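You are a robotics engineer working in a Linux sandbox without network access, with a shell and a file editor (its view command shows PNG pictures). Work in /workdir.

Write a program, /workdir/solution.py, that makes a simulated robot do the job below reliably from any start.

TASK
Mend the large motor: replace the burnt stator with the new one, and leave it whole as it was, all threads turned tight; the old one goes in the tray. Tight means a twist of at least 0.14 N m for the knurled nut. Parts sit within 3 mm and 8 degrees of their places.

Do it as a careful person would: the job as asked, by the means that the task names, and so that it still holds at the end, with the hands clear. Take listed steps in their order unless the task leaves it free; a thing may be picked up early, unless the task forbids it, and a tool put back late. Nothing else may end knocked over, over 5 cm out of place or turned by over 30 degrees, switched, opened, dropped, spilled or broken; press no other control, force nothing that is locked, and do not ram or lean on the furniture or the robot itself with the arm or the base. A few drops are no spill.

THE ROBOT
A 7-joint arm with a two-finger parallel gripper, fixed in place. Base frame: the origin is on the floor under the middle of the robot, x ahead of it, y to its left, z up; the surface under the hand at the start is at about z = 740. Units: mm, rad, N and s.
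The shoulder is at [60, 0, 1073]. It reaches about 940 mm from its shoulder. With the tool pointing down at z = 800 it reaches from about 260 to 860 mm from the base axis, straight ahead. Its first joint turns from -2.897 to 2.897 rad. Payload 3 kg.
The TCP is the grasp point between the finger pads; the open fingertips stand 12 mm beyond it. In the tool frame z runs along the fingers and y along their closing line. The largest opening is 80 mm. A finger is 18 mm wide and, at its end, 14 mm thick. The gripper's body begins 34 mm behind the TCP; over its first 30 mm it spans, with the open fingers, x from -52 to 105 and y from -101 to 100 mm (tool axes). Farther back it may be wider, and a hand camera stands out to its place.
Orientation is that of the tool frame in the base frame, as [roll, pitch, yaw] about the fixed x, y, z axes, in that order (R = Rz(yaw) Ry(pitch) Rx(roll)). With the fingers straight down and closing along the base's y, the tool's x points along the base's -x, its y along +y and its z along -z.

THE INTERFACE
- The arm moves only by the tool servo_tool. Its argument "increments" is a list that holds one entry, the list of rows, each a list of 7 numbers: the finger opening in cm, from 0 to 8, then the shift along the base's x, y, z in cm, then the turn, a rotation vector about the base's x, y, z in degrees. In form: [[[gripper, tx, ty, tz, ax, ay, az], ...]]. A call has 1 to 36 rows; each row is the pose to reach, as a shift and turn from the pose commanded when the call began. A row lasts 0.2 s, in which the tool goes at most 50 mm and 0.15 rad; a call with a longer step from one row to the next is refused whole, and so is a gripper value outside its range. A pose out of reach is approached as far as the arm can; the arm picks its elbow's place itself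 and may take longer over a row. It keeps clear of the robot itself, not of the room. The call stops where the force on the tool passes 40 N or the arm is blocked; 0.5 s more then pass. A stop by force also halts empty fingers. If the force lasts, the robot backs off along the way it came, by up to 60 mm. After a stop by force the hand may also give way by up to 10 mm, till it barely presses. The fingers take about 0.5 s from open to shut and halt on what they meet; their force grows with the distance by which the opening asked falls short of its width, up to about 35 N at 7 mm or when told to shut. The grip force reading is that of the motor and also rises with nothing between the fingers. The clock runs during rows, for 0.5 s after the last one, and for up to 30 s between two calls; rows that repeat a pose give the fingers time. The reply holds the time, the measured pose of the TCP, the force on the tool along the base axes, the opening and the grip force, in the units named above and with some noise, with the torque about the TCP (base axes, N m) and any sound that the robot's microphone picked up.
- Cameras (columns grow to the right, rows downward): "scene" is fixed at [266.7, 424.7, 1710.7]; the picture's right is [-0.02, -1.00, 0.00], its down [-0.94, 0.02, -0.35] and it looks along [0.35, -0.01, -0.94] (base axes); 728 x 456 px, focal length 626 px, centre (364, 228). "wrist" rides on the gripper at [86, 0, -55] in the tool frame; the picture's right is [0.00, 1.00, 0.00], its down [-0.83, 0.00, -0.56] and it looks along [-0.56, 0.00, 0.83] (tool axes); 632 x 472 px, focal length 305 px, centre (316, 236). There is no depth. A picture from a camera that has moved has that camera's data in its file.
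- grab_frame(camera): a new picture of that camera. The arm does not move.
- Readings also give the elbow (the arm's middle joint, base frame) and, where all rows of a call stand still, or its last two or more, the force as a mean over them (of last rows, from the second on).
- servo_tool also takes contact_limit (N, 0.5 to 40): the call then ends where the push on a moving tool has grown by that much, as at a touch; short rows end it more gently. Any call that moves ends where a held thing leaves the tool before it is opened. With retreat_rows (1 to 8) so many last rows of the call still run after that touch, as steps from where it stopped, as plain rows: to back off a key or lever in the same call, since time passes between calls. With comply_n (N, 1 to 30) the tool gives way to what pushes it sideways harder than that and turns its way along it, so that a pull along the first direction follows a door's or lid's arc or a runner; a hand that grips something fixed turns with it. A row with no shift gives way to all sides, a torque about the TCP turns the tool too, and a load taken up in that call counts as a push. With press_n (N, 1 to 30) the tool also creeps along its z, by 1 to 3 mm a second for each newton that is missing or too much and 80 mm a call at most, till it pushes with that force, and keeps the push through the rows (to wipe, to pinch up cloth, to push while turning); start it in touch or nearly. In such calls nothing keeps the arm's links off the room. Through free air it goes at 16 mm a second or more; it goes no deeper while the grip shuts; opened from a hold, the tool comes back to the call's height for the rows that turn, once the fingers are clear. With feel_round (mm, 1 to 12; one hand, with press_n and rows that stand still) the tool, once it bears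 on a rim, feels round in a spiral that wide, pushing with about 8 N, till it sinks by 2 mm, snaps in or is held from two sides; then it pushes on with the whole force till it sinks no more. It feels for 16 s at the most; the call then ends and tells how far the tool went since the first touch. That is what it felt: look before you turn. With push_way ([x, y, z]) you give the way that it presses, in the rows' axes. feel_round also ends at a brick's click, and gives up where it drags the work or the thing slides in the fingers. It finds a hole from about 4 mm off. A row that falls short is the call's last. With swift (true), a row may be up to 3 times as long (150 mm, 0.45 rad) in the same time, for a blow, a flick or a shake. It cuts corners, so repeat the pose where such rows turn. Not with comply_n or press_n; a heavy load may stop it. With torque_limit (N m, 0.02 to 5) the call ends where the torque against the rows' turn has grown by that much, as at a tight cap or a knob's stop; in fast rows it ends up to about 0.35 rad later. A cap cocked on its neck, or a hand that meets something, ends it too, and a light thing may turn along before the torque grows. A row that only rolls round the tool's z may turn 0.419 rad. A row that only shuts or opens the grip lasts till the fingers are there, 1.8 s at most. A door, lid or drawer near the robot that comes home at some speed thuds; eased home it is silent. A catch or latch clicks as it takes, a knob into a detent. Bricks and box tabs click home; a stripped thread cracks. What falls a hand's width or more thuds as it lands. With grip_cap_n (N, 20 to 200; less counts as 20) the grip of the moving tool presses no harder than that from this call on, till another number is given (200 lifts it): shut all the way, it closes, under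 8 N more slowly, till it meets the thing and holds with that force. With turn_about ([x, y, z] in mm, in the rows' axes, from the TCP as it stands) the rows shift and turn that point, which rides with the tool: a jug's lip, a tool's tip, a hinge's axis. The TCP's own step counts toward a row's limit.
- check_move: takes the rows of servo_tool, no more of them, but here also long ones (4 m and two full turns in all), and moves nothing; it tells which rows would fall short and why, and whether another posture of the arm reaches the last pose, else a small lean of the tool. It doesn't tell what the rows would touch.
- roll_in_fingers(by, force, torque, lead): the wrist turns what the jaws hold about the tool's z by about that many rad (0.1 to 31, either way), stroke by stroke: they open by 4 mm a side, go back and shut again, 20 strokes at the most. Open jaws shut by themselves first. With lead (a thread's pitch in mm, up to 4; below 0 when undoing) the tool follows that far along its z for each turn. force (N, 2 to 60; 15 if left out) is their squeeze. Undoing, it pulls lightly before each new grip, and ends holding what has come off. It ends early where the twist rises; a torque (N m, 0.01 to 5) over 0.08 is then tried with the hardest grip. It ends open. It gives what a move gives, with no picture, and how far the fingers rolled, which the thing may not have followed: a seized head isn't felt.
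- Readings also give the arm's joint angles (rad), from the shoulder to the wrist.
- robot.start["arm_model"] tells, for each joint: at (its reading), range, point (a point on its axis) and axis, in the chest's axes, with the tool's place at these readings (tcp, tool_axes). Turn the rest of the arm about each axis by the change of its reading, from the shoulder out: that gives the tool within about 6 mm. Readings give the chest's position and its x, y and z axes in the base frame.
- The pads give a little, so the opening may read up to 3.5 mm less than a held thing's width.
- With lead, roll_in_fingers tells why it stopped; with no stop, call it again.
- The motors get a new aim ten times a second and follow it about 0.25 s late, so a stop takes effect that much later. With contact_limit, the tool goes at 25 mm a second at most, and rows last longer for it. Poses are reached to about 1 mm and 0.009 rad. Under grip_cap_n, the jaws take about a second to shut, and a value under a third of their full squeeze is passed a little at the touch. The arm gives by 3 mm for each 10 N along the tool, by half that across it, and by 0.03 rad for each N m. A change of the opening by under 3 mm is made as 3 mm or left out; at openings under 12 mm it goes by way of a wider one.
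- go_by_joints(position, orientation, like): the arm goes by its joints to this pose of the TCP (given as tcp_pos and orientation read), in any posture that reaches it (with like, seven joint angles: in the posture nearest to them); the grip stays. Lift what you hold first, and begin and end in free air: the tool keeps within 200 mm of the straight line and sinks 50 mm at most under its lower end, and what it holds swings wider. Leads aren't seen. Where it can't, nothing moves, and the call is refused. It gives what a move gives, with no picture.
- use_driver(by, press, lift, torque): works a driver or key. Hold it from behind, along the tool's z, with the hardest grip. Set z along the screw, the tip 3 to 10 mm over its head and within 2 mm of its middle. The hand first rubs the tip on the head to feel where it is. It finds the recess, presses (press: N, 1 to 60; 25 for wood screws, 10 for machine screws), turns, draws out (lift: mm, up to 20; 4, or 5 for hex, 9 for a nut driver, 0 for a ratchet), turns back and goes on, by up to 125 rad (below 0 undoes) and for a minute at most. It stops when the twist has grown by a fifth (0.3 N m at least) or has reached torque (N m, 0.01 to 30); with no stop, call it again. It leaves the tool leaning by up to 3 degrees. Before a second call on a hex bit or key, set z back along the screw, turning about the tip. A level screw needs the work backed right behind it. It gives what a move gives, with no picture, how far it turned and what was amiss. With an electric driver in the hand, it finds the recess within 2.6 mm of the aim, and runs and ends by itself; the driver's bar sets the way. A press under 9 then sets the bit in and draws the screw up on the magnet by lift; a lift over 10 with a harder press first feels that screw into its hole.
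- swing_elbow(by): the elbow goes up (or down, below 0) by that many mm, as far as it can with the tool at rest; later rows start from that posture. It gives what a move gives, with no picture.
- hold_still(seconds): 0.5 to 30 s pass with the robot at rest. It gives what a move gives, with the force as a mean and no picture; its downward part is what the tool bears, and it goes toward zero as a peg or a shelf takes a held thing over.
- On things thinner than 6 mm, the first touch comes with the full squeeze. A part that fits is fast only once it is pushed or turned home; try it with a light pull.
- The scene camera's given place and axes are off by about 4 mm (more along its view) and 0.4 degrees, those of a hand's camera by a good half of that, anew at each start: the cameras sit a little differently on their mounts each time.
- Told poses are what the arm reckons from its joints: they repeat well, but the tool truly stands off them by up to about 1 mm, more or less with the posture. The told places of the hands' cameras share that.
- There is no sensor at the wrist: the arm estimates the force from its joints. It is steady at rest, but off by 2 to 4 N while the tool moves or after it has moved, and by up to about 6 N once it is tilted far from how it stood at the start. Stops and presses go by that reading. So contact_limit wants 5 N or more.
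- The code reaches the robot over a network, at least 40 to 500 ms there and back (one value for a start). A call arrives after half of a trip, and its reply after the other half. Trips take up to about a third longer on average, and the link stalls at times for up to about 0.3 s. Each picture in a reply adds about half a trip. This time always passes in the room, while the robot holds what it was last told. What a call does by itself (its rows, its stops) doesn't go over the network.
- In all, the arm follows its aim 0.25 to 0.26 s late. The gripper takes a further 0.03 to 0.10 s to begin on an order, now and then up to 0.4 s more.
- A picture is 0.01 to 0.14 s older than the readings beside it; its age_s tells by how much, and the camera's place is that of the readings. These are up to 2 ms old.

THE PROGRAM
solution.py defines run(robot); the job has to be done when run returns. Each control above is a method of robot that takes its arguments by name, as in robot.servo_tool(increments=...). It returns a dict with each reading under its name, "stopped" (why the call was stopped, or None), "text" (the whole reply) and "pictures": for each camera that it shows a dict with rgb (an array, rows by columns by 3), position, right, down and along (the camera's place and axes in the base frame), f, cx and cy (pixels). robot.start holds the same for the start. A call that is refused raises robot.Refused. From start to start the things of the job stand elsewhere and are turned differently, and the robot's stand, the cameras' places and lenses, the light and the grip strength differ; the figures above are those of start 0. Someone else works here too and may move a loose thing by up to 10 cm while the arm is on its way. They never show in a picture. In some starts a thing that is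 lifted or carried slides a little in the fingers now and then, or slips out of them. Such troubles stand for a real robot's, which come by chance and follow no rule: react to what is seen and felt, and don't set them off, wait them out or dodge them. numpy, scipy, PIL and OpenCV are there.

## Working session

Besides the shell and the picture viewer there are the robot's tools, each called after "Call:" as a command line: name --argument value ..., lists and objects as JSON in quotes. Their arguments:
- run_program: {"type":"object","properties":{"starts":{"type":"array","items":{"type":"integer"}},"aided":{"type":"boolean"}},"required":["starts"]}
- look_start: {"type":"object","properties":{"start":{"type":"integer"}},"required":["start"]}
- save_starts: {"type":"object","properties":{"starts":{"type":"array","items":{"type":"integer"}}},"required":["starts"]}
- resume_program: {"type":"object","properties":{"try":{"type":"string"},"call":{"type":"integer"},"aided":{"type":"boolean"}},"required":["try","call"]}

Start 0 reads:
clock: 0.0
tcp_pos: [153.6, 533.0, 1012.6]
orientation: [-3.141, 0.0, -3.141]
ft_force: [0.0, 0.0, 0.0]
torque: [0.0, 0.0, 0.0]
grip_width: 79.9
grasp_force: 0.1
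joint angles: [1.388, 0.045, 0.009, 2.171, 0.0, 0.925, 1.396]
elbow: [76.8, 95.1, 1385.2]
chest position: [-0.0, -0.1, 1073.1]
chest axes: [[1.0, 0.0002, 0.0], [-0.0002, 1.0, 0.0], [0.0, 0.0, 1.0]]
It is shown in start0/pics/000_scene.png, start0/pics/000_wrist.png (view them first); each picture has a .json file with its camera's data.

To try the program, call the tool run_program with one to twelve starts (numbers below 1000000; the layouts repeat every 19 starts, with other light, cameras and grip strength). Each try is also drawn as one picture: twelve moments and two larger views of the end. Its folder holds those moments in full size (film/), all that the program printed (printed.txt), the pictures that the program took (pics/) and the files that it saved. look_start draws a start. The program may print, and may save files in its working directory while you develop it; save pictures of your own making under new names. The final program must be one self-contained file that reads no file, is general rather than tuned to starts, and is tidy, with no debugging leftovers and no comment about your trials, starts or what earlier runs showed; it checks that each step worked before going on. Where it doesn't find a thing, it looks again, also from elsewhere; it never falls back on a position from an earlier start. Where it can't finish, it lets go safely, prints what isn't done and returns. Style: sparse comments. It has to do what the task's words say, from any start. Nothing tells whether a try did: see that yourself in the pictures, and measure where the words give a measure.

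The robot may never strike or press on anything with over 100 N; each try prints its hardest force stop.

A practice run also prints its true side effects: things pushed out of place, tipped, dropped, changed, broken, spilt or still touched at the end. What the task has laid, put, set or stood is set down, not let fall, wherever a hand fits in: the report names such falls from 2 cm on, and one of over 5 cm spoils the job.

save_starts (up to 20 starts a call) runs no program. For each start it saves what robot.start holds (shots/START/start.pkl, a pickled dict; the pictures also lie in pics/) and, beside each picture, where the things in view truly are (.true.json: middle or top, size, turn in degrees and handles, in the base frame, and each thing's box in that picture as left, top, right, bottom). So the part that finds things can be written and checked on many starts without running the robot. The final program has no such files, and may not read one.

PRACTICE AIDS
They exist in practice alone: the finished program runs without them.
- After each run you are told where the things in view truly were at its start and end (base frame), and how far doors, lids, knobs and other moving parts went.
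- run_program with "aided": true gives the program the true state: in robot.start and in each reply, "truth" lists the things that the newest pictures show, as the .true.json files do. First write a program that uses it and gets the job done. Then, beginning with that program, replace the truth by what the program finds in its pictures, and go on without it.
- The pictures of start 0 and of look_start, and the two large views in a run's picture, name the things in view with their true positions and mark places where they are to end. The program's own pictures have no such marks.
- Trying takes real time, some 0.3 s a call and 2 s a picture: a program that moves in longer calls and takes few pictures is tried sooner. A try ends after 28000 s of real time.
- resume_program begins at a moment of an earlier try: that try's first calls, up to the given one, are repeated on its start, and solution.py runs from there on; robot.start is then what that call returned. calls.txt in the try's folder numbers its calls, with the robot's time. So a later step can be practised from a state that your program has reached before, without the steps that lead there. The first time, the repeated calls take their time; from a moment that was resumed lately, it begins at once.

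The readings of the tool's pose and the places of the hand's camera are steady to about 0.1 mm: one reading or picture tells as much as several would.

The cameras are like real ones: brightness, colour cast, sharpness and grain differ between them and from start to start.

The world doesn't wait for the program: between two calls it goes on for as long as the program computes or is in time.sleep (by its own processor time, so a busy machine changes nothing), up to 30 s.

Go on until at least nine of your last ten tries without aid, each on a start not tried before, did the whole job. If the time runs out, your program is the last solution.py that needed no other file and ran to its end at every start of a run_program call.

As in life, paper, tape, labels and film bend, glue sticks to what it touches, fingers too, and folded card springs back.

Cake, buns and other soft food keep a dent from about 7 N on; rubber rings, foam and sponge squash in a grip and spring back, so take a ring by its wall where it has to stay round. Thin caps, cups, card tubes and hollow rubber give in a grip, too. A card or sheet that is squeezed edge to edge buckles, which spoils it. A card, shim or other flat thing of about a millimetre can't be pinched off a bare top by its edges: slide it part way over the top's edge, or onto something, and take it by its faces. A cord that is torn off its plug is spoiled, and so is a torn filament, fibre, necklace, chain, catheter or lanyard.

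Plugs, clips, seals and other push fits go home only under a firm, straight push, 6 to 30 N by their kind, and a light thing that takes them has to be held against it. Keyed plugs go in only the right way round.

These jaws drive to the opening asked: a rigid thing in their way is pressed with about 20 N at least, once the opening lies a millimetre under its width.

```bash
cd /workdir; ls -laR . | head -50; cat start0/pics/*.json; nproc; free -g
```

```text
.:
total 16
drwxr-xr-x  4 agent agent 4096 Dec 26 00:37 .
drwxr-xr-x 22 root  root  4096 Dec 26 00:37 ..
drwxr-xr-x  2 agent agent 4096 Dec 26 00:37 pics
drwxr-xr-x  3 agent agent 4096 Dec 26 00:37 start0

./pics:
total 8
drwxr-xr-x 2 agent agent 4096 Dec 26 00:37 .
drwxr-xr-x 4 agent agent 4096 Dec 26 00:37 ..

./start0:
total 12
drwxr-xr-x 3 agent agent 4096 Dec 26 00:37 .
drwxr-xr-x 4 agent agent 4096 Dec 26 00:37 ..
drwxr-xr-x 2 agent agent 4096 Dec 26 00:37 pics

./start0/pics:
total 908
drwxr-xr-x 2 agent agent   4096 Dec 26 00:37 .
drwxr-xr-x 3 agent agent   4096 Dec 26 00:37 ..
-rw-r--r-- 1 agent agent    197 Jan  1  1970 000_scene.json
-rw-r--r-- 1 agent agent 515370 Jan  1  1970 000_scene.png
-rw-r--r-- 1 agent agent    193 Jan  1  1970 000_wrist.json
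-rw-r--r-- 1 agent agent 394183 Jan  1  1970 000_wrist.png
{"position": [266.7, 424.7, 1710.7], "right": [-0.0208, -0.9998, 0.0], "down": [-0.9369, 0.0195, -0.3491], "along": [0.3491, -0.0073, -0.9371], "f": 626.4, "cx": 364.0, "cy": 228.0, "age_s": 0.085}{"position": [69.1, 533.4, 1067.1], "right": [-0.0001, 1.0, 0.0006], "down": [0.8272, -0.0002, 0.5619], "along": [0.5619, 0.0006, -0.8272], "f": 305.2, "cx": 316.0, "cy": 236.0, "age_s": 0.041}2
               total        used        free      shared  buff/cache   available
Mem:               3           0           3           0           0           3
Swap:              0           0           0
```

View /workdir/start0/pics/000_scene.png

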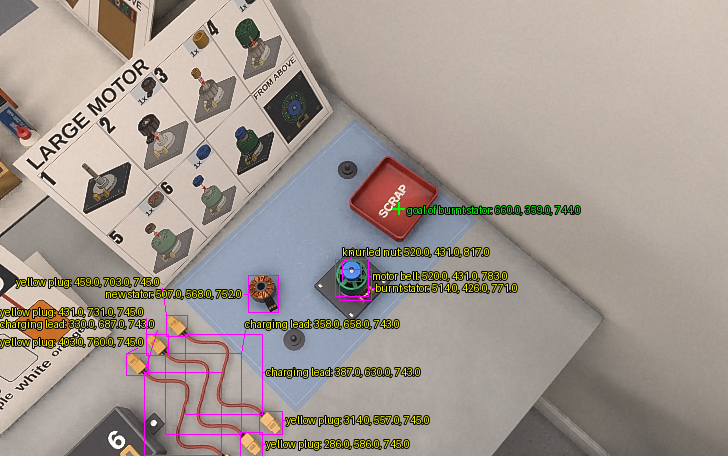

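View /workdir/start0/pics/000_wrist.png

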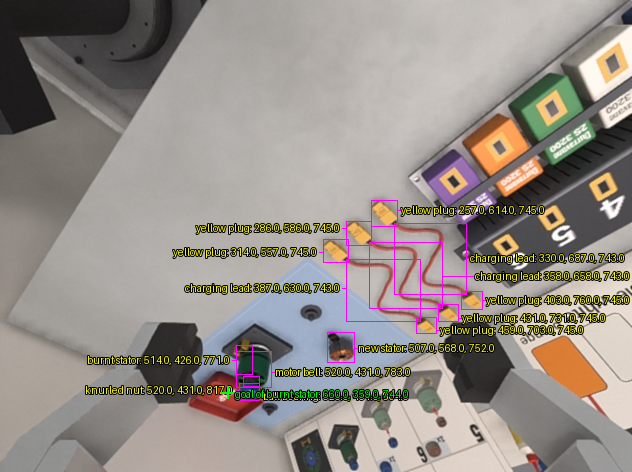

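```bash
cd /workdir; python3 -c "
from PIL import Image
im=Image.open('start0/pics/000_scene.png')
im.crop((0,0,360,290)).resize((1440,1160),Image.LANCZOS).save('/tmp/a.png')
im.crop((220,130,480,370)).resize((1300,1200),Image.LANCZOS).save('/tmp/b.png')
"; python3 -c "import numpy, scipy, cv2, sys; print(numpy.__version__, scipy.__version__, cv2.__version__, sys.version)"; pip list 2>/dev/null
```

```text
2.3.5 1.16.1 4.12.0 3.13.15 (main, Aug  5 2026, 12:25:43) [GCC 15.3.0]
```

View /tmp/a.png

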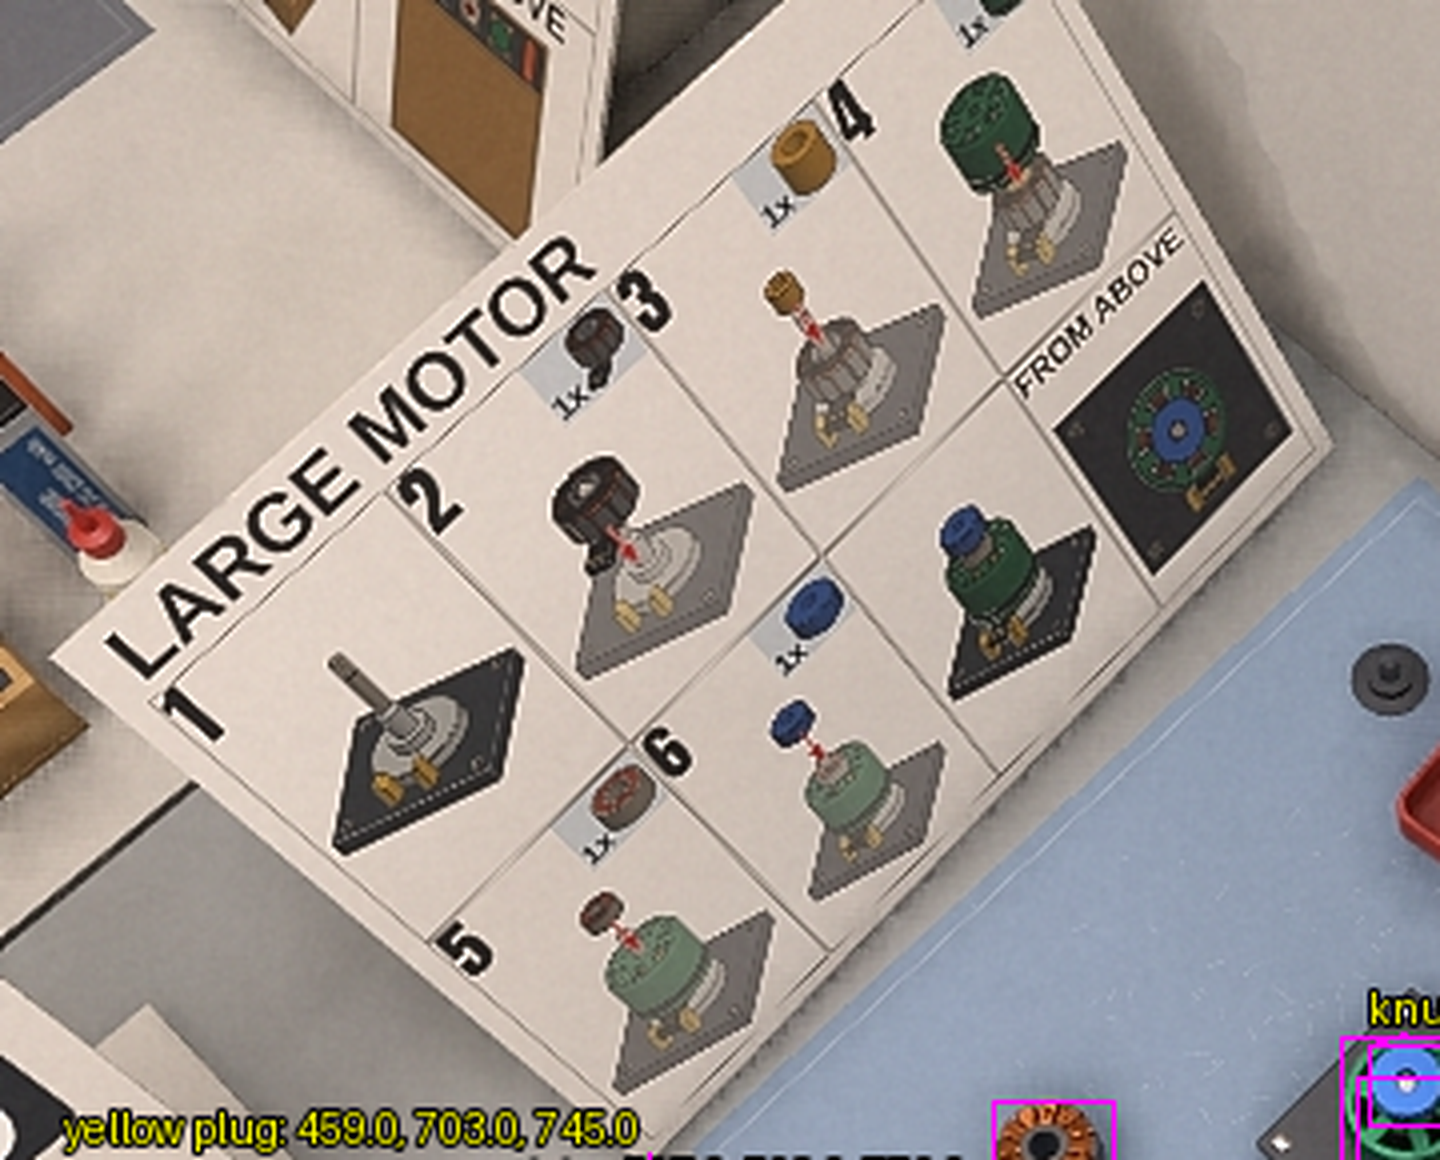

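Call:
save_starts --starts '[0,1,2,3,4,5,6,7,8,9,10,11,12,13,14,15,16,17,18]'

```text
shots/0: start.pkl, pics/000_scene.true.json, pics/000_wrist.true.json
shots/1: start.pkl, pics/000_scene.true.json, pics/000_wrist.true.json
shots/2: start.pkl, pics/000_scene.true.json, pics/000_wrist.true.json
shots/3: start.pkl, pics/000_scene.true.json, pics/000_wrist.true.json
shots/4: start.pkl, pics/000_scene.true.json, pics/000_wrist.true.json
shots/5: start.pkl, pics/000_scene.true.json, pics/000_wrist.true.json
shots/6: start.pkl, pics/000_scene.true.json, pics/000_wrist.true.json
shots/7: start.pkl, pics/000_scene.true.json, pics/000_wrist.true.json
shots/8: start.pkl, pics/000_scene.true.json, pics/000_wrist.true.json
shots/9: start.pkl, pics/000_scene.true.json, pics/000_wrist.true.json
shots/10: start.pkl, pics/000_scene.true.json, pics/000_wrist.true.json
shots/11: start.pkl, pics/000_scene.true.json, pics/000_wrist.true.json
shots/12: start.pkl, pics/000_scene.true.json, pics/000_wrist.true.json
shots/13: start.pkl, pics/000_scene.true.json, pics/000_wrist.true.json
shots/14: start.pkl, pics/000_scene.true.json, pics/000_wrist.true.json
shots/15: start.pkl, pics/000_scene.true.json, pics/000_wrist.true.json
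shots/16: start.pkl, pics/000_scene.true.json, pics/000_wrist.true.json
shots/17: start.pkl, pics/000_scene.true.json, pics/000_wrist.true.json
shots/18: start.pkl, pics/000_scene.true.json, pics/000_wrist.true.json
```

```bash
cd /workdir; cat shots/0/pics/000_scene.true.json; echo; ls shots/0/pics; python3 -c "
import pickle
d=pickle.load(open('shots/0/start.pkl','rb'))
for k,v in d.items():
    if k=='pictures':
        for c,p in v.items(): print(c,{a:(b if a!='rgb' else b.shape) for a,b in p.items()})
    else: print(k,v)
"
```

```text
{"time_s": 0.0, "things": [{"name": "new stator", "centre": [507.0, 568.0, 752.0], "size": [41.0, 55.0, 26.0], "yaw": -61.0, "tilt": 10, "foot_top_z": [734.0, 769.0], "box": [248, 275, 278, 312]}, {"name": "motor bell", "centre": [520.0, 431.0, 783.0], "size": [50.0, 50.0, 34.0], "yaw": -45.0, "tilt": 0, "foot_top_z": [766.0, 800.0], "box": [335, 259, 368, 296]}, {"name": "ball bearing", "centre": [520.0, 431.0, 804.0], "size": [22.0, 22.0, 9.0], "yaw": -45.0, "tilt": 0, "foot_top_z": [800.0, 809.0]}, {"name": "knurled nut", "centre": [520.0, 431.0, 817.0], "size": [28.0, 28.0, 15.0], "yaw": -45.0, "tilt": 0, "foot_top_z": [809.0, 824.0], "box": [342, 261, 361, 281]}, {"name": "burnt stator", "centre": [514.0, 426.0, 771.0], "size": [41.0, 55.0, 26.0], "yaw": -45.0, "tilt": 0, "foot_top_z": [758.0, 784.0], "box": [339, 269, 371, 300]}, {"name": "scrap", "top": [660.0, 359.0, 744.0], "size": [104.0, 104.0], "yaw": -39.0}, {"name": "yellow plug", "centre": [257.0, 614.0, 745.0], "size": [17.0, 10.0, 38.0], "yaw": -45.0, "tilt": 90, "foot_top_z": [740.0, 750.0]}, {"name": "yellow plug", "centre": [286.0, 586.0, 745.0], "size": [17.0, 10.0, 38.0], "yaw": -45.0, "tilt": 90, "foot_top_z": [740.0, 750.0], "box": [240, 432, 262, 456]}, {"name":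 "yellow plug", "centre": [314.0, 557.0, 745.0], "size": [17.0, 10.0, 38.0], "yaw": -45.0, "tilt": 90, "foot_top_z": [740.0, 750.0], "box": [259, 411, 282, 434]}, {"name": "charging lead", "centre": [330.0, 687.0, 743.0], "corners": [[376.0, 692.0, 742.0], [390.0, 747.0, 745.0], [284.0, 681.0, 742.0], [270.0, 627.0, 745.0]], "top_z": 745.0, "box": [144, 372, 221, 455]}, {"name": "charging lead", "centre": [358.0, 658.0, 743.0], "corners": [[404.0, 664.0, 742.0], [418.0, 719.0, 745.0], [312.0, 653.0, 742.0], [298.0, 598.0, 745.0]], "top_z": 745.0, "box": [165, 353, 241, 434]}, {"name": "charging lead", "centre": [387.0, 630.0, 743.0], "corners": [[432.0, 636.0, 742.0], [447.0, 690.0, 745.0], [340.0, 625.0, 742.0], [327.0, 570.0, 745.0]], "top_z": 745.0, "box": [185, 334, 262, 414]}, {"name": "yellow plug", "centre": [403.0, 760.0, 745.0], "size": [17.0, 10.0, 38.0], "yaw": -45.0, "tilt": 90, "foot_top_z": [740.0, 750.0], "box": [126, 353, 148, 375]}, {"name": "yellow plug", "centre": [431.0, 731.0, 745.0], "size": [17.0, 10.0, 38.0], "yaw": -45.0, "tilt": 90, "foot_top_z": [740.0, 750.0], "box": [146, 334, 168, 355]}, {"name": "yellow plug", "centre": [459.0, 703.0, 745.0], "size": [17.0, 10.0, 38.0], "yaw": -45.0, "tilt": 90, "foot_top_z": [740.0, 750.0], "box": [166, 315, 187, 336]}]}
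000_scene.json
000_scene.png
000_scene.true.json
000_wrist.json
000_wrist.png
000_wrist.true.json
stopped None
text clock: 0.0
tcp_pos: [153.6, 533.0, 1012.6]
orientation: [-3.141, 0.0, -3.141]
ft_force: [0.0, 0.0, 0.0]
torque: [0.0, 0.0, 0.0]
grip_width: 79.9
grasp_force: 0.1
joint angles: [1.388, 0.045, 0.009, 2.171, 0.0, 0.925, 1.396]
elbow: [76.8, 95.1, 1385.2]
chest position: [-0.0, -0.1, 1073.1]
chest axes: [[1.0, 0.0002, 0.0], [-0.0002, 1.0, 0.0], [0.0, 0.0, 1.0]]
clock 0.0
tcp_pos [153.6, 533.0, 1012.6]
orientation [-3.141, 0.0, -3.141]
ft_force [0.0, 0.0, 0.0]
torque [0.0, 0.0, 0.0]
grip_width 79.9
grasp_force 0.1
joint angles [1.388, 0.045, 0.009, 2.171, 0.0, 0.925, 1.396]
elbow [76.8, 95.1, 1385.2]
chest position [-0.0, -0.1, 1073.1]
chest axes [[1.0, 0.0002, 0.0], [-0.0002, 1.0, 0.0], [0.0, 0.0, 1.0]]
scene {'position': array([ 266.7,  424.7, 1710.7]), 'right': array([-0.0208, -0.9998,  0.    ]), 'down': array([-0.9369,  0.0195, -0.3491]), 'along': array([ 0.3491, -0.0073, -0.9371]), 'f': 626.4, 'cx': 364.0, 'cy': 228.0, 'age_s': 0.085, 'rgb': (456, 728, 3)}
wrist {'position': array([  69.1,  533.4, 1067.1]), 'right': array([-1.e-04,  1.e+00,  6.e-04]), 'down': array([ 8.272e-01, -2.000e-04,  5.619e-01]), 'along': array([ 5.619e-01,  6.000e-04, -8.272e-01]), 'f': 305.2, 'cx': 316.0, 'cy': 236.0, 'age_s': 0.041, 'rgb': (472, 632, 3)}
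arm_model {'at': [1.38754, 0.0452, 0.00942, 2.17206, -0.00035, 0.92415, 1.39696], 'range': [[-2.86234, 2.86234], [-1.72788, 1.72788], [-2.86234, 2.86234], [0.10472, 3.03687], [-2.86234, 2.86234], [-0.57596, 3.12414], [-3.64774, 2.07694]], 'point': [[60.0, 0.0, 0.0], [60.0, 0.0, 0.0], [62.6, 14.0, 315.7], [76.9, 95.2, 312.0], [138.4, 446.1, 146.5], [138.4, 446.1, 146.5], [153.6, 532.8, 39.5]], 'axis': [[0.0, 0.0, 1.0], [-0.9833, 0.1822, 0.0], [0.0082, 0.0444, 0.999], [-0.9849, 0.173, 0.0004], [0.1378, 0.7863, -0.6023], [-0.985, 0.1728, 0.0002], [-0.0001, 0.0003, -1.0]], 'slides': [False, False, False, False, False, False, False], 'tcp': [153.6, 532.8, -60.5], 'tool_axes': [[-1.0, -0.0002, 0.0001], [-0.0002, 1.0, 0.0003], [-0.0001, 0.0003, -1.0]]}
```

```bash
cd /workdir; python3 -c "
import pickle, json, numpy as np
from PIL import Image
ims=[]
for i in range(19):
    d=pickle.load(open(f'shots/{i}/start.pkl','rb'))
    print(i,d['tcp_pos'],d['orientation'],d['pictures']['scene']['position'],d['pictures']['scene']['along'],d['pictures']['scene']['f'],d['pictures']['wrist']['f'])
    t=json.load(open(f'shots/{i}/pics/000_scene.true.json'))
    for o in (t if isinstance(t,list) else t.get('things',t)):
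        if 'plug' in o['name'] or 'lead' in o['name']: continue
        print('    ',o)
    ims.append(d['pictures']['scene']['rgb'])
for k in range(0,19,6):
    W=Image.new('RGB',(728*2,456*3))
    for j,im in enumerate(ims[k:k+6]): W.paste(Image.fromarray(im),((j%2)*728,(j//2)*456))
    W.save(f'/tmp/m{k//6}.png')
" | cut -c1-220 | head -150
```

```text
0 [153.6, 533.0, 1012.6] [-3.141, 0.0, -3.141] [ 266.7  424.7 1710.7] [ 0.3491 -0.0073 -0.9371] 626.4 305.2
     {'name': 'new stator', 'centre': [507.0, 568.0, 752.0], 'size': [41.0, 55.0, 26.0], 'yaw': -61.0, 'tilt': 10, 'foot_top_z': [734.0, 769.0], 'box': [248, 275, 278, 312]}
     {'name': 'motor bell', 'centre': [520.0, 431.0, 783.0], 'size': [50.0, 50.0, 34.0], 'yaw': -45.0, 'tilt': 0, 'foot_top_z': [766.0, 800.0], 'box': [335, 259, 368, 296]}
     {'name': 'ball bearing', 'centre': [520.0, 431.0, 804.0], 'size': [22.0, 22.0, 9.0], 'yaw': -45.0, 'tilt': 0, 'foot_top_z': [800.0, 809.0]}
     {'name': 'knurled nut', 'centre': [520.0, 431.0, 817.0], 'size': [28.0, 28.0, 15.0], 'yaw': -45.0, 'tilt': 0, 'foot_top_z': [809.0, 824.0], 'box': [342, 261, 361, 281]}
     {'name': 'burnt stator', 'centre': [514.0, 426.0, 771.0], 'size': [41.0, 55.0, 26.0], 'yaw': -45.0, 'tilt': 0, 'foot_top_z': [758.0, 784.0], 'box': [339, 269, 371, 300]}
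     {'name': 'scrap', 'top': [660.0, 359.0, 744.0], 'size': [104.0, 104.0], 'yaw': -39.0}
1 [291.9, 387.8, 1117.2] [3.14, 0.0, 3.14] [ -26.6  390.4 1687.4] [ 0.2574  0.3437 -0.9031] 626.4 305.2
     {'name': 'new stator', 'centre': [134.0, 744.0, 752.0], 'size': [41.0, 55.0, 26.0], 'yaw': 147.0, 'tilt': 10, 'foot_top_z': [734.0, 769.0], 'box': [300, 246, 326, 279]}
     {'name': 'motor bell', 'centre': [163.0, 672.0, 783.0], 'size': [50.0, 50.0, 34.0], 'yaw': 0.0, 'tilt': 0, 'foot_top_z': [766.0, 800.0], 'box': [337, 260, 370, 298]}
     {'name': 'knurled nut', 'centre': [163.0, 672.0, 817.0], 'size': [28.0, 28.0, 15.0], 'yaw': 0.0, 'tilt': 0, 'foot_top_z': [809.0, 824.0], 'box': [344, 260, 363, 280]}
     {'name': 'burnt stator', 'centre': [163.0, 665.0, 771.0], 'size': [41.0, 55.0, 26.0], 'yaw': 0.0, 'tilt': 0, 'foot_top_z': [758.0, 784.0], 'box': [341, 271, 371, 303]}
     {'name': 'scrap', 'top': [263.0, 606.0, 744.0], 'size': [104.0, 104.0], 'yaw': -2.0}
     {'name': 'tray', 'centre': [263.0, 606.0, 752.0], 'size': [110.0, 110.0, 25.0], 'yaw': -2.0, 'tilt': 0, 'foot_top_z': [740.0, 765.0], 'box': [384, 237, 477, 327]}
2 [409.1, 361.0, 1044.5] [3.141, 0.0, -3.141] [ 384.    19.1 2046.2] [ 0.1876  0.2572 -0.948 ] 626.4 305.2
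     {'name': 'new stator', 'centre': [515.0, 344.0, 752.0], 'size': [41.0, 55.0, 26.0], 'yaw': 79.0, 'tilt': 10, 'foot_top_z': [734.0, 769.0], 'box': [310, 261, 338, 281]}
     {'name': 'motor bell', 'centre': [626.0, 395.0, 783.0], 'size': [50.0, 50.0, 34.0], 'yaw': -45.0, 'tilt': 0, 'foot_top_z': [766.0, 800.0], 'box': [340, 204, 364, 231]}
     {'name': 'ball bearing', 'centre': [626.0, 395.0, 804.0], 'size': [22.0, 22.0, 9.0], 'yaw': -45.0, 'tilt': 0, 'foot_top_z': [800.0, 809.0]}
     {'name': 'knurled nut', 'centre': [626.0, 395.0, 817.0], 'size': [28.0, 28.0, 15.0], 'yaw': -45.0, 'tilt': 0, 'foot_top_z': [809.0, 824.0], 'box': [345, 205, 359, 219]}
     {'name': 'burnt stator', 'centre': [621.0, 390.0, 771.0], 'size': [41.0, 55.0, 26.0], 'yaw': -45.0, 'tilt': 0, 'foot_top_z': [758.0, 784.0], 'box': [342, 212, 361, 237]}
     {'name': 'scrap', 'top': [693.0, 292.0, 744.0], 'size': [104.0, 104.0], 'yaw': -67.0}
     {'name': 'tray', 'centre': [693.0, 292.0, 752.0], 'size': [110.0, 110.0, 25.0], 'yaw': -67.0, 'tilt': 0, 'foot_top_z': [740.0, 765.0], 'box': [372, 208, 440, 275]}
3 [199.8, 384.5, 1076.4] [3.14, 0.002, 3.14] [ 317.8  512.7 1748.8] [ 0.3534 -0.0824 -0.9318] 626.4 305.2
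     {'name': 'new stator', 'centre': [544.0, 402.0, 752.0], 'size': [41.0, 55.0, 26.0], 'yaw': -134.0, 'tilt': 10, 'foot_top_z': [734.0, 769.0], 'box': [389, 290, 417, 326]}
     {'name': 'motor bell', 'centre': [661.0, 431.0, 783.0], 'size': [50.0, 50.0, 34.0], 'yaw': -45.0, 'tilt': 0, 'foot_top_z': [766.0, 800.0], 'box': [352, 221, 383, 256]}
     {'name': 'ball bearing', 'centre': [661.0, 431.0, 804.0], 'size': [22.0, 22.0, 9.0], 'yaw': -45.0, 'tilt': 0, 'foot_top_z': [800.0, 809.0]}
     {'name': 'knurled nut', 'centre': [661.0, 431.0, 817.0], 'size': [28.0, 28.0, 15.0], 'yaw': -45.0, 'tilt': 0, 'foot_top_z': [809.0, 824.0], 'box': [359, 221, 377, 240]}
     {'name': 'burnt stator', 'centre': [656.0, 426.0, 771.0], 'size': [41.0, 55.0, 26.0], 'yaw': -45.0, 'tilt': 0, 'foot_top_z': [758.0, 784.0], 'box': [355, 231, 388, 257]}
     {'name': 'scrap', 'top': [750.0, 323.0, 744.0], 'size': [104.0, 104.0], 'yaw': -71.0}
4 [134.0, 473.5, 1031.1] [3.141, 0.0, -3.141] [ 313.4  301.1 1731.3] [-0.0619  0.2593 -0.9638] 458.3 305.2
     {'name': 'new stator', 'centre': [201.0, 750.0, 752.0], 'size': [41.0, 55.0, 26.0], 'yaw': 16.0, 'tilt': 10, 'foot_top_z': [734.0, 769.0], 'box': [353, 135, 371, 161]}
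     {'name': 'motor bell', 'centre': [213.0, 572.0, 783.0], 'size': [50.0, 50.0, 34.0], 'yaw': 0.0, 'tilt': 0, 'foot_top_z': [766.0, 800.0], 'box': [337, 203, 360, 229]}
     {'name': 'ball bearing', 'centre': [213.0, 572.0, 804.0], 'size': [22.0, 22.0, 9.0], 'yaw': 0.0, 'tilt': 0, 'foot_top_z': [800.0, 809.0]}
     {'name': 'knurled nut', 'centre': [213.0, 572.0, 817.0], 'size': [28.0, 28.0, 15.0], 'yaw': 0.0, 'tilt': 0, 'foot_top_z': [809.0, 824.0], 'box': [341, 204, 355, 218]}
     {'name': 'burnt stator', 'centre': [213.0, 565.0, 771.0], 'size': [41.0, 55.0, 26.0], 'yaw': 0.0, 'tilt': 0, 'foot_top_z': [758.0, 784.0], 'box': [339, 210, 358, 235]}
     {'name': 'scrap', 'top': [322.0, 469.0, 744.0], 'size': [104.0, 104.0], 'yaw': 15.0}
     {'name': 'tray', 'centre': [322.0, 469.0, 752.0], 'size': [110.0, 110.0, 25.0], 'yaw': 15.0, 'tilt': 0, 'foot_top_z': [740.0, 765.0], 'box': [361, 249, 414, 303]}
5 [424.0, 266.7, 1118.2] [3.141, 0.0, -3.141] [ 486.8  152.8 1753.2] [ 0.2376 -0.3    -0.9239] 626.4 305.2
     {'name': 'new stator', 'centre': [853.0, -21.0, 752.0], 'size': [41.0, 55.0, 26.0], 'yaw': -179.0, 'tilt': 10, 'foot_top_z': [734.0, 769.0], 'box': [246, 232, 275, 265]}
     {'name': 'motor bell', 'centre': [672.0, -63.0, 783.0], 'size': [50.0, 50.0, 34.0], 'yaw': -90.0, 'tilt': 0, 'foot_top_z': [766.0, 800.0], 'box': [342, 271, 374, 306]}
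     {'name': 'ball bearing', 'centre': [672.0, -63.0, 804.0], 'size': [22.0, 22.0, 9.0], 'yaw': -90.0, 'tilt': 0, 'foot_top_z': [800.0, 809.0]}
     {'name': 'knurled nut', 'centre': [672.0, -63.0, 817.0], 'size': [28.0, 28.0, 15.0], 'yaw': -90.0, 'tilt': 0, 'foot_top_z': [809.0, 824.0], 'box': [349, 272, 367, 291]}
     {'name': 'burnt stator', 'centre': [665.0, -63.0, 771.0], 'size': [41.0, 55.0, 26.0], 'yaw': -90.0, 'tilt': 0, 'foot_top_z': [758.0, 784.0], 'box': [346, 280, 378, 308]}
     {'name': 'scrap', 'top': [676.0, -197.0, 744.0], 'size': [104.0, 104.0], 'yaw': -99.0}
6 [335.6, 9.2, 1111.9] [-3.14, -0.001, -3.14] [ 396.4  237.6 1794.3] [ 0.1774  0.2015 -0.9633] 626.4 305.2
     {'name': 'new stator', 'centre': [475.0, 534.0, 752.0], 'size': [41.0, 55.0, 26.0], 'yaw': 132.0, 'tilt': 10, 'foot_top_z': [734.0, 769.0], 'box': [272, 220, 297, 252]}
     {'name': 'motor bell', 'centre': [590.0, 431.0, 783.0], 'size': [50.0, 50.0, 34.0], 'yaw': -45.0, 'tilt': 0, 'foot_top_z': [766.0, 800.0], 'box': [360, 215, 390, 248]}
     {'name': 'ball bearing', 'centre': [590.0, 431.0, 804.0], 'size': [22.0, 22.0, 9.0], 'yaw': -45.0, 'tilt': 0, 'foot_top_z': [800.0, 809.0]}
     {'name': 'knurled nut', 'centre': [590.0, 431.0, 817.0], 'size': [28.0, 28.0, 15.0], 'yaw': -45.0, 'tilt': 0, 'foot_top_z': [809.0, 824.0], 'box': [366, 217, 384, 235]}
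     {'name': 'burnt stator', 'centre': [585.0, 425.0, 771.0], 'size': [41.0, 55.0, 26.0], 'yaw': -45.0, 'tilt': 0, 'foot_top_z': [758.0, 784.0], 'box': [362, 224, 387, 255]}
     {'name': 'scrap', 'top': [689.0, 331.0, 744.0], 'size': [104.0, 104.0], 'yaw': -50.0}
7 [525.0, 42.2, 1094.7] [3.142, 0.0, 3.142] [ 393.5 -170.2 1694.4] [ 0.1904  0.0305 -0.9812] 579.4 305.2
     {'name': 'new stator', 'centre': [693.0, -9.0, 752.0], 'size': [41.0, 55.0, 26.0], 'yaw': -45.0, 'tilt': 10, 'foot_top_z': [734.0, 769.0], 'box': [286, 133, 314, 166]}
     {'name': 'motor bell', 'centre': [572.0, -163.0, 783.0], 'size': [50.0, 50.0, 34.0], 'yaw': -90.0, 'tilt': 0, 'foot_top_z': [766.0, 800.0], 'box': [364, 211, 396, 245]}
     {'name': 'ball bearing', 'centre': [572.0, -163.0, 804.0], 'size': [22.0, 22.0, 9.0], 'yaw': -90.0, 'tilt': 0, 'foot_top_z': [800.0, 809.0]}
     {'name': 'knurled nut', 'centre': [572.0, -163.0, 817.0], 'size': [28.0, 28.0, 15.0], 'yaw': -90.0, 'tilt': 0, 'foot_top_z': [809.0, 824.0], 'box': [371, 214, 390, 233]}
     {'name': 'burnt stator', 'centre': [565.0, -163.0, 771.0], 'size': [41.0, 55.0, 26.0], 'yaw': -90.0, 'tilt': 0, 'foot_top_z': [758.0, 784.0], 'box': [367, 219, 393, 252]}
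     {'name': 'scrap', 'top': [616.0, -286.0, 744.0], 'size': [104.0, 104.0], 'yaw': -109.0}
8 [391.3, 123.6, 1075.5] [3.142, 0.0, 3.141] [ 389.6  367.3 1760.7] [ 0.3054  0.0921 -0.9478] 626.4 305.2
     {'name': 'new stator', 'centre': [540.0, 275.0, 752.0], 'size': [41.0, 55.0, 26.0], 'yaw': -73.0, 'tilt': 10, 'foot_top_z': [734.0, 769.0], 'box': [432, 346, 459, 384]}
     {'name': 'motor bell', 'centre': [661.0, 431.0, 783.0], 'size': [50.0, 50.0, 34.0], 'yaw': -45.0, 'tilt': 0, 'foot_top_z': [766.0, 800.0], 'box': [357, 245, 388, 280]}
     {'name': 'ball bearing', 'centre': [661.0, 431.0, 804.0], 'size': [22.0, 22.0, 9.0], 'yaw': -45.0, 'tilt': 0, 'foot_top_z': [800.0, 809.0]}
     {'name': 'knurled nut', 'centre': [661.0, 431.0, 817.0], 'size': [28.0, 28.0, 15.0], 'yaw': -45.0, 'tilt': 0, 'foot_top_z': [809.0, 824.0], 'box': [364, 247, 382, 265]}
     {'name': 'burnt stator', 'centre': [656.0, 426.0, 771.0], 'size': [41.0, 55.0, 26.0], 'yaw': -45.0, 'tilt': 0, 'foot_top_z': [758.0, 784.0], 'box': [360, 256, 386, 286]}
     {'name': 'scrap', 'top': [750.0, 378.0, 744.0], 'size': [104.0, 104.0], 'yaw': -46.0}
9 [488.1, -195.1, 1070.1] [3.142, 0.0, -3.141] [ 526.5   85.8 1662.2] [ 0.2922 -0.3099 -0.9048] 626.4 305.2
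     {'name': 'new stator', 'centre': [764.0, -114.0, 752.0], 'size': [41.0, 55.0, 26.0], 'yaw': 155.0, 'tilt': 10, 'foot_top_z': [734.0, 769.0], 'box': [322, 280, 360, 309]}
     {'name': 'motor bell', 'centre': [672.0, -163.0, 783.0], 'size': [50.0, 50.0, 34.0], 'yaw': -90.0, 'tilt': 0, 'foot_top_z': [766.0, 800.0], 'box': [392, 288, 428, 328]}
     {'name': 'ball bearing', 'centre': [672.0, -163.0, 804.0], 'size': [22.0, 22.0, 9.0], 'yaw': -90.0, 'tilt': 0, 'foot_top_z': [800.0, 809.0]}
     {'name': 'knurled nut', 'centre': [672.0, -163.0, 817.0], 'size': [28.0, 28.0, 15.0], 'yaw': -90.0, 'tilt': 0, 'foot_top_z': [809.0, 824.0], 'box': [401, 289, 422, 310]}
     {'name': 'burnt stator', 'centre': [665.0, -163.0, 771.0], 'size': [41.0, 55.0, 26.0], 'yaw': -90.0, 'tilt': 0, 'foot_top_z': [758.0, 784.0], 'box': [396, 297, 430, 331]}
     {'name': 'scrap', 'top': [652.0, -314.0, 744.0], 'size': [104.0, 104.0], 'yaw': -88.0}
     {'name': 'tray', 'centre': [652.0, -314.0, 752.0], 'size': [110.0, 110.0, 25.0], 'yaw': -88.0, 'tilt': 0, 'foot_top_z': [740.0, 765.0], 'box': [435, 209, 531, 301]}
10 [199.9, 445.2, 1059.2] [-3.142, 0.0, -3.14] [ 196.9  401.7 1668.6] [ 0.4781 -0.1174 -0.8704] 626.4 305.2
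     {'name': 'new stator', 'centre': [648.0, 401.0, 752.0], 'size': [41.0, 55.0, 26.0], 'yaw': -163.0, 'tilt': 10, 'foot_top_z': [734.0, 769.0], 'box': [287, 253, 322, 282]}
     {'name': 'motor bell', 'centre': [555.0, 325.0, 783.0], 'size': [50.0, 50.0, 34.0], 'yaw': -45.0, 'tilt': 0, 'foot_top_z': [766.0, 800.0], 'box': [347, 285, 380, 322]}
     {'name': 'ball bearing', 'centre': [555.0, 325.0, 804.0], 'size': [22.0, 22.0, 9.0], 'yaw': -45.0, 'tilt': 0, 'foot_top_z': [800.0, 809.0]}
     {'name': 'knurled nut', 'centre': [555.0, 325.0, 817.0], 'size': [28.0, 28.0, 15.0], 'yaw': -45.0, 'tilt': 0, 'foot_top_z': [809.0, 824.0], 'box': [354, 284, 373, 304]}
     {'name': 'burnt stator', 'centre': [550.0, 319.0, 771.0], 'size': [41.0, 55.0, 26.0], 'yaw': -45.0, 'tilt': 0, 'foot_top_z': [758.0, 784.0], 'box': [350, 295, 385, 323]}
     {'name': 'scrap', 'top': [637.0, 206.0, 744.0], 'size': [104.0, 104.0], 'yaw': -42.0}
11 [109.2, 467.4, 1116.9] [-3.141, 0.0, 3.141] [ 436.6  299.6 1826. ] [ 0.159   0.101  -0.9821] 529.0 305.2
     {'name': 'new stator', 'centre': [522.0, 406.0, 752.0], 'size': [41.0, 55.0, 26.0], 'yaw': -17.0, 'tilt': 10, 'foot_top_z': [734.0, 769.0], 'box': [331, 256, 355, 283]}
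     {'name': 'motor bell', 'centre': [661.0, 431.0, 783.0], 'size': [50.0, 50.0, 34.0], 'yaw': -45.0, 'tilt': 0, 'foot_top_z': [766.0, 800.0], 'box': [357, 190, 382, 218]}
     {'name': 'ball bearing', 'centre': [661.0, 431.0, 804.0], 'size': [22.0, 22.0, 9.0], 'yaw': -45.0, 'tilt': 0, 'foot_top_z': [800.0, 809.0]}
     {'name': 'knurled nut', 'centre': [661.0, 431.0, 817.0], 'size': [28.0, 28.0, 15.0], 'yaw': -45.0, 'tilt': 0, 'foot_top_z': [809.0, 824.0], 'box': [363, 192, 377, 207]}
     {'name': 'burnt stator', 'centre': [656.0, 425.0, 771.0], 'size': [41.0, 55.0, 26.0], 'yaw': -45.0, 'tilt': 0, 'foot_top_z': [758.0, 784.0], 'box': [360, 197, 380, 223]}
     {'name': 'scrap', 'top': [775.0, 367.0, 744.0], 'size': [104.0, 104.0], 'yaw': -19.0}
12 [375.6, 414.8, 1023.0] [3.142, -0.002, 3.14] [ 546.2  217.4 1698.9] [ 0.1017  0.2554 -0.9615] 583.2 305.2
     {'name': 'new stator', 'centre': [530.0, 471.0, 752.0], 'size': [41.0, 55.0, 26.0], 'yaw': 78.0, 'tilt': 10, 'foot_top_z': [734.0, 769.0], 'box': [286, 242, 322, 268]}
     {'name': 'motor bell', 'centre': [661.0, 431.0, 783.0], 'size': [50.0, 50.0, 34.0], 'yaw': -45.0, 'tilt': 0, 'foot_top_z': [766.0, 800.0], 'box': [371, 226, 402, 261]}
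     {'name': 'ball bearing', 'centre': [661.0, 431.0, 804.0], 'size': [22.0, 22.0, 9.0], 'yaw': -45.0, 'tilt': 0, 'foot_top_z': [800.0, 809.0]}
     {'name': 'knurled nut', 'centre': [661.0, 431.0, 817.0], 'size': [28.0, 28.0, 15.0], 'yaw': -45.0, 'tilt': 0, 'foot_top_z': [809.0, 824.0], 'box': [378, 228, 396, 247]}
     {'name': 'burnt stator', 'centre': [656.0, 425.0, 771.0], 'size': [41.0, 55.0, 26.0], 'yaw': -45.0, 'tilt': 0, 'foot_top_z': [758.0, 784.0], 'box': [374, 234, 399, 267]}
     {'name': 'scrap', 'top': [780.0, 356.0, 744.0], 'size': [104.0, 104.0], 'yaw': -41.0}
13 [-17.4, 410.0, 1011.5] [3.141, 0.0, -3.141] [  20.6  334.1 1757.2] [ 0.2199  0.2291 -0.9482] 626.4 305.2
     {'name': 'new stator', 'centre': [260.0, 414.0, 752.0], 'size': [41.0, 55.0, 26.0], 'yaw': 119.0, 'tilt': 10, 'foot_top_z': [734.0, 769.0], 'box': [423, 278, 449, 311]}
     {'name': 'motor bell', 'centre': [213.0, 572.0, 783.0], 'size': [50.0, 50.0, 34.0], 'yaw': 0.0, 'tilt': 0, 'foot_top_z': [766.0, 800.0], 'box': [334, 224, 365, 259]}
     {'name': 'knurled nut', 'centre': [213.0, 572.0, 817.0], 'size': [28.0, 28.0, 15.0], 'yaw': 0.0, 'tilt': 0, 'foot_top_z': [809.0, 824.0], 'box': [341, 226, 359, 244]}
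     {'name': 'burnt stator', 'centre': [213.0, 565.0, 771.0], 'size': [41.0, 55.0, 26.0], 'yaw': 0.0, 'tilt': 0, 'foot_top_z': [758.0, 784.0], 'box': [338, 234, 368, 263]}
     {'name': 'scrap', 'top': [342.0, 533.0, 744.0], 'size': [104.0, 104.0], 'yaw': 18.0}
14 [399.7, 34.4, 1034.0] [-3.141, 0.0, 3.141] [ 287.   318.4 1716.6] [ 0.4358  0.036  -0.8993] 626.4 305.2
     {'name': 'new stator', 'centre': [705.0, 479.0, 752.0], 'size': [41.0, 55.0, 26.0], 'yaw': -151.0, 'tilt': 10, 'foot_top_z': [734.0, 769.0], 'box': [272, 232, 306, 259]}
     {'name': 'motor bell', 'centre': [626.0, 395.0, 783.0], 'size': [50.0, 50.0, 34.0], 'yaw': -45.0, 'tilt': 0, 'foot_top_z': [766.0, 800.0], 'box': [316, 271, 348, 307]}
     {'name': 'ball bearing', 'centre': [626.0, 395.0, 804.0], 'size': [22.0, 22.0, 9.0], 'yaw': -45.0, 'tilt': 0, 'foot_top_z': [800.0, 809.0]}
     {'name': 'knurled nut', 'centre': [626.0, 395.0, 817.0], 'size': [28.0, 28.0, 15.0], 'yaw': -45.0, 'tilt': 0, 'foot_top_z': [809.0, 824.0], 'box': [322, 271, 341, 290]}
     {'name': 'burnt stator', 'centre': [621.0, 390.0, 771.0], 'size': [41.0, 55.0, 26.0], 'yaw': -45.0, 'tilt': 0, 'foot_top_z': [758.0, 784.0], 'box': [320, 281, 350, 312]}
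     {'name': 'scrap', 'top': [658.0, 270.0, 744.0], 'size': [104.0, 104.0], 'yaw': -60.0}
15 [402.6, 209.1, 1057.0] [-3.141, 0.0, -3.14] [ 136.8  233.9 2024.9] [ 0.3461  0.2128 -0.9138] 626.4 305.2
     {'name': 'new stator', 'centre': [561.0, 536.0, 752.0], 'size': [41.0, 55.0, 26.0], 'yaw': -7.0, 'tilt': 10, 'foot_top_z': [734.0, 769.0], 'box': [336, 233, 360, 256]}
     {'name': 'spacer sleeve', 'centre': [520.0, 431.0, 790.0], 'size': [17.0, 17.0, 12.0], 'yaw': -45.0, 'tilt': 0, 'foot_top_z': [784.0, 796.0]}
     {'name': 'motor bell', 'centre': [520.0, 431.0, 783.0], 'size': [50.0, 50.0, 34.0], 'yaw': -45.0, 'tilt': 0, 'foot_top_z': [766.0, 800.0], 'box': [368, 266, 392, 293]}
     {'name': 'ball bearing', 'centre': [520.0, 431.0, 804.0], 'size': [22.0, 22.0, 9.0], 'yaw': -45.0, 'tilt': 0, 'foot_top_z': [800.0, 809.0]}
     {'name': 'knurled nut', 'centre': [520.0, 431.0, 817.0], 'size': [28.0, 28.0, 15.0], 'yaw': -45.0, 'tilt': 0, 'foot_top_z': [809.0, 824.0], 'box': [373, 266, 387, 281]}
     {'name': 'burnt stator', 'centre': [514.0, 426.0, 771.0], 'size': [41.0, 55.0, 26.0], 'yaw': -45.0, 'tilt': 0, 'foot_top_z': [758.0, 784.0], 'box': [371, 273, 390, 299]}
     {'name': 'scrap', 'top': [556.0, 295.0, 744.0], 'size': [104.0, 104.0], 'yaw': -13.0}
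     {'name': 'tray', 'centre': [556.0, 295.0, 752.0], 'size': [110.0, 110.0, 25.0], 'yaw': -13.0, 'tilt': 0, 'foot_top_z': [740.0, 765.0], 'box': [408, 267, 467, 309]}
16 [336.9, 44.4, 990.2] [3.142, 0.001, 3.141] [ 296.1  177.  1745. ] [ 0.202   0.2582 -0.9447] 626.4 305.2
     {'name': 'new stator', 'centre': [548.0, 484.0, 752.0], 'size': [41.0, 55.0, 26.0], 'yaw': 31.0, 'tilt': 10, 'foot_top_z': [734.0, 769.0], 'box': [355, 189, 389, 215]}
     {'name': 'motor bell', 'centre': [484.0, 395.0, 783.0], 'size': [50.0, 50.0, 34.0], 'yaw': -45.0, 'tilt': 0, 'foot_top_z': [766.0, 800.0], 'box': [359, 243, 391, 278]}
     {'name': 'knurled nut', 'centre': [484.0, 395.0, 817.0], 'size': [28.0, 28.0, 15.0], 'yaw': -45.0, 'tilt': 0, 'foot_top_z': [809.0, 824.0], 'box': [366, 244, 384, 263]}
     {'name': 'burnt stator', 'centre': [479.0, 390.0, 771.0], 'size': [41.0, 55.0, 26.0], 'yaw': -45.0, 'tilt': 0, 'foot_top_z': [758.0, 784.0], 'box': [362, 252, 387, 285]}
     {'name': 'scrap', 'top': [587.0, 330.0, 744.0], 'size': [104.0, 104.0], 'yaw': -15.0}
17 [390.7, 376.7, 1027.6] [-3.141, 0.0, -3.142] [ 330.1   96.4 1676.7] [ 0.2533  0.2371 -0.9379] 592.8 305.2
     {'name': 'new stator', 'centre': [704.0, 373.0, 752.0], 'size': [41.0, 55.0, 26.0], 'yaw': -75.0, 'tilt': 10, 'foot_top_z': [734.0, 769.0], 'box': [384, 145, 410, 178]}
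     {'name': 'spacer sleeve', 'centre': [555.0, 325.0, 790.0], 'size': [17.0, 17.0, 12.0], 'yaw': -45.0, 'tilt': 0, 'foot_top_z': [784.0, 796.0]}
     {'name': 'motor bell', 'centre': [555.0, 325.0, 783.0], 'size': [50.0, 50.0, 34.0], 'yaw': -45.0, 'tilt': 0, 'foot_top_z': [766.0, 800.0], 'box': [341, 215, 372, 251]}
     {'name': 'ball bearing', 'centre': [555.0, 325.0, 804.0], 'size': [22.0, 22.0, 9.0], 'yaw': -45.0, 'tilt': 0, 'foot_top_z': [800.0, 809.0]}
     {'name': 'knurled nut', 'centre': [555.0, 325.0, 817.0], 'size': [28.0, 28.0, 15.0], 'yaw': -45.0, 'tilt': 0, 'foot_top_z': [809.0, 824.0], 'box': [347, 215, 366, 234]}
     {'name': 'burnt stator', 'centre': [550.0, 319.0, 771.0], 'size': [41.0, 55.0, 26.0], 'yaw': -45.0, 'tilt': 0, 'foot_top_z': [758.0, 784.0], 'box': [344, 225, 369, 258]}
     {'name': 'scrap', 'top': [632.0, 193.0, 744.0], 'size': [104.0, 104.0], 'yaw': -43.0}
18 [123.2, 479.5, 1049.4] [3.14, -0.002, 3.141] [ 371.6  208.2 1709.2] [ 0.1882  0.2257 -0.9558] 626.4 305.2
     {'name': 'new stator', 'centre': [574.0, 555.0, 752.0], 'size': [41.0, 55.0, 26.0], 'yaw': -159.0, 'tilt': 10, 'foot_top_z': [734.0, 769.0], 'box': [310, 165, 344, 192]}
     {'name': 'motor bell', 'centre': [520.0, 431.0, 783.0], 'size': [50.0, 50.0, 34.0], 'yaw': -45.0, 'tilt': 0, 'foot_top_z': [766.0, 800.0], 'box': [332, 230, 365, 267]}
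     {'name': 'ball bearing', 'centre': [520.0, 431.0, 804.0], 'size': [22.0, 22.0, 9.0], 'yaw': -45.0, 'tilt': 0, 'foot_top_z': [800.0, 809.0]}
     {'name': 'knurled nut', 'centre': [520.0, 431.0, 817.0], 'size': [28.0, 28.0, 15.0], 'yaw': -45.0, 'tilt': 0, 'foot_top_z': [809.0, 824.0], 'box': [338, 231, 358, 251]}
     {'name': 'burnt stator', 'centre': [514.0, 426.0, 771.0], 'size': [41.0, 55.0, 26.0], 'yaw': -45.0, 'tilt': 0, 'foot_top_z': [758.0, 784.0], 'box': [335, 239, 361, 274]}
     {'name': 'scrap', 'top': [670.0, 365.0, 744.0], 'size': [104.0, 104.0], 'yaw': -41.0}
```

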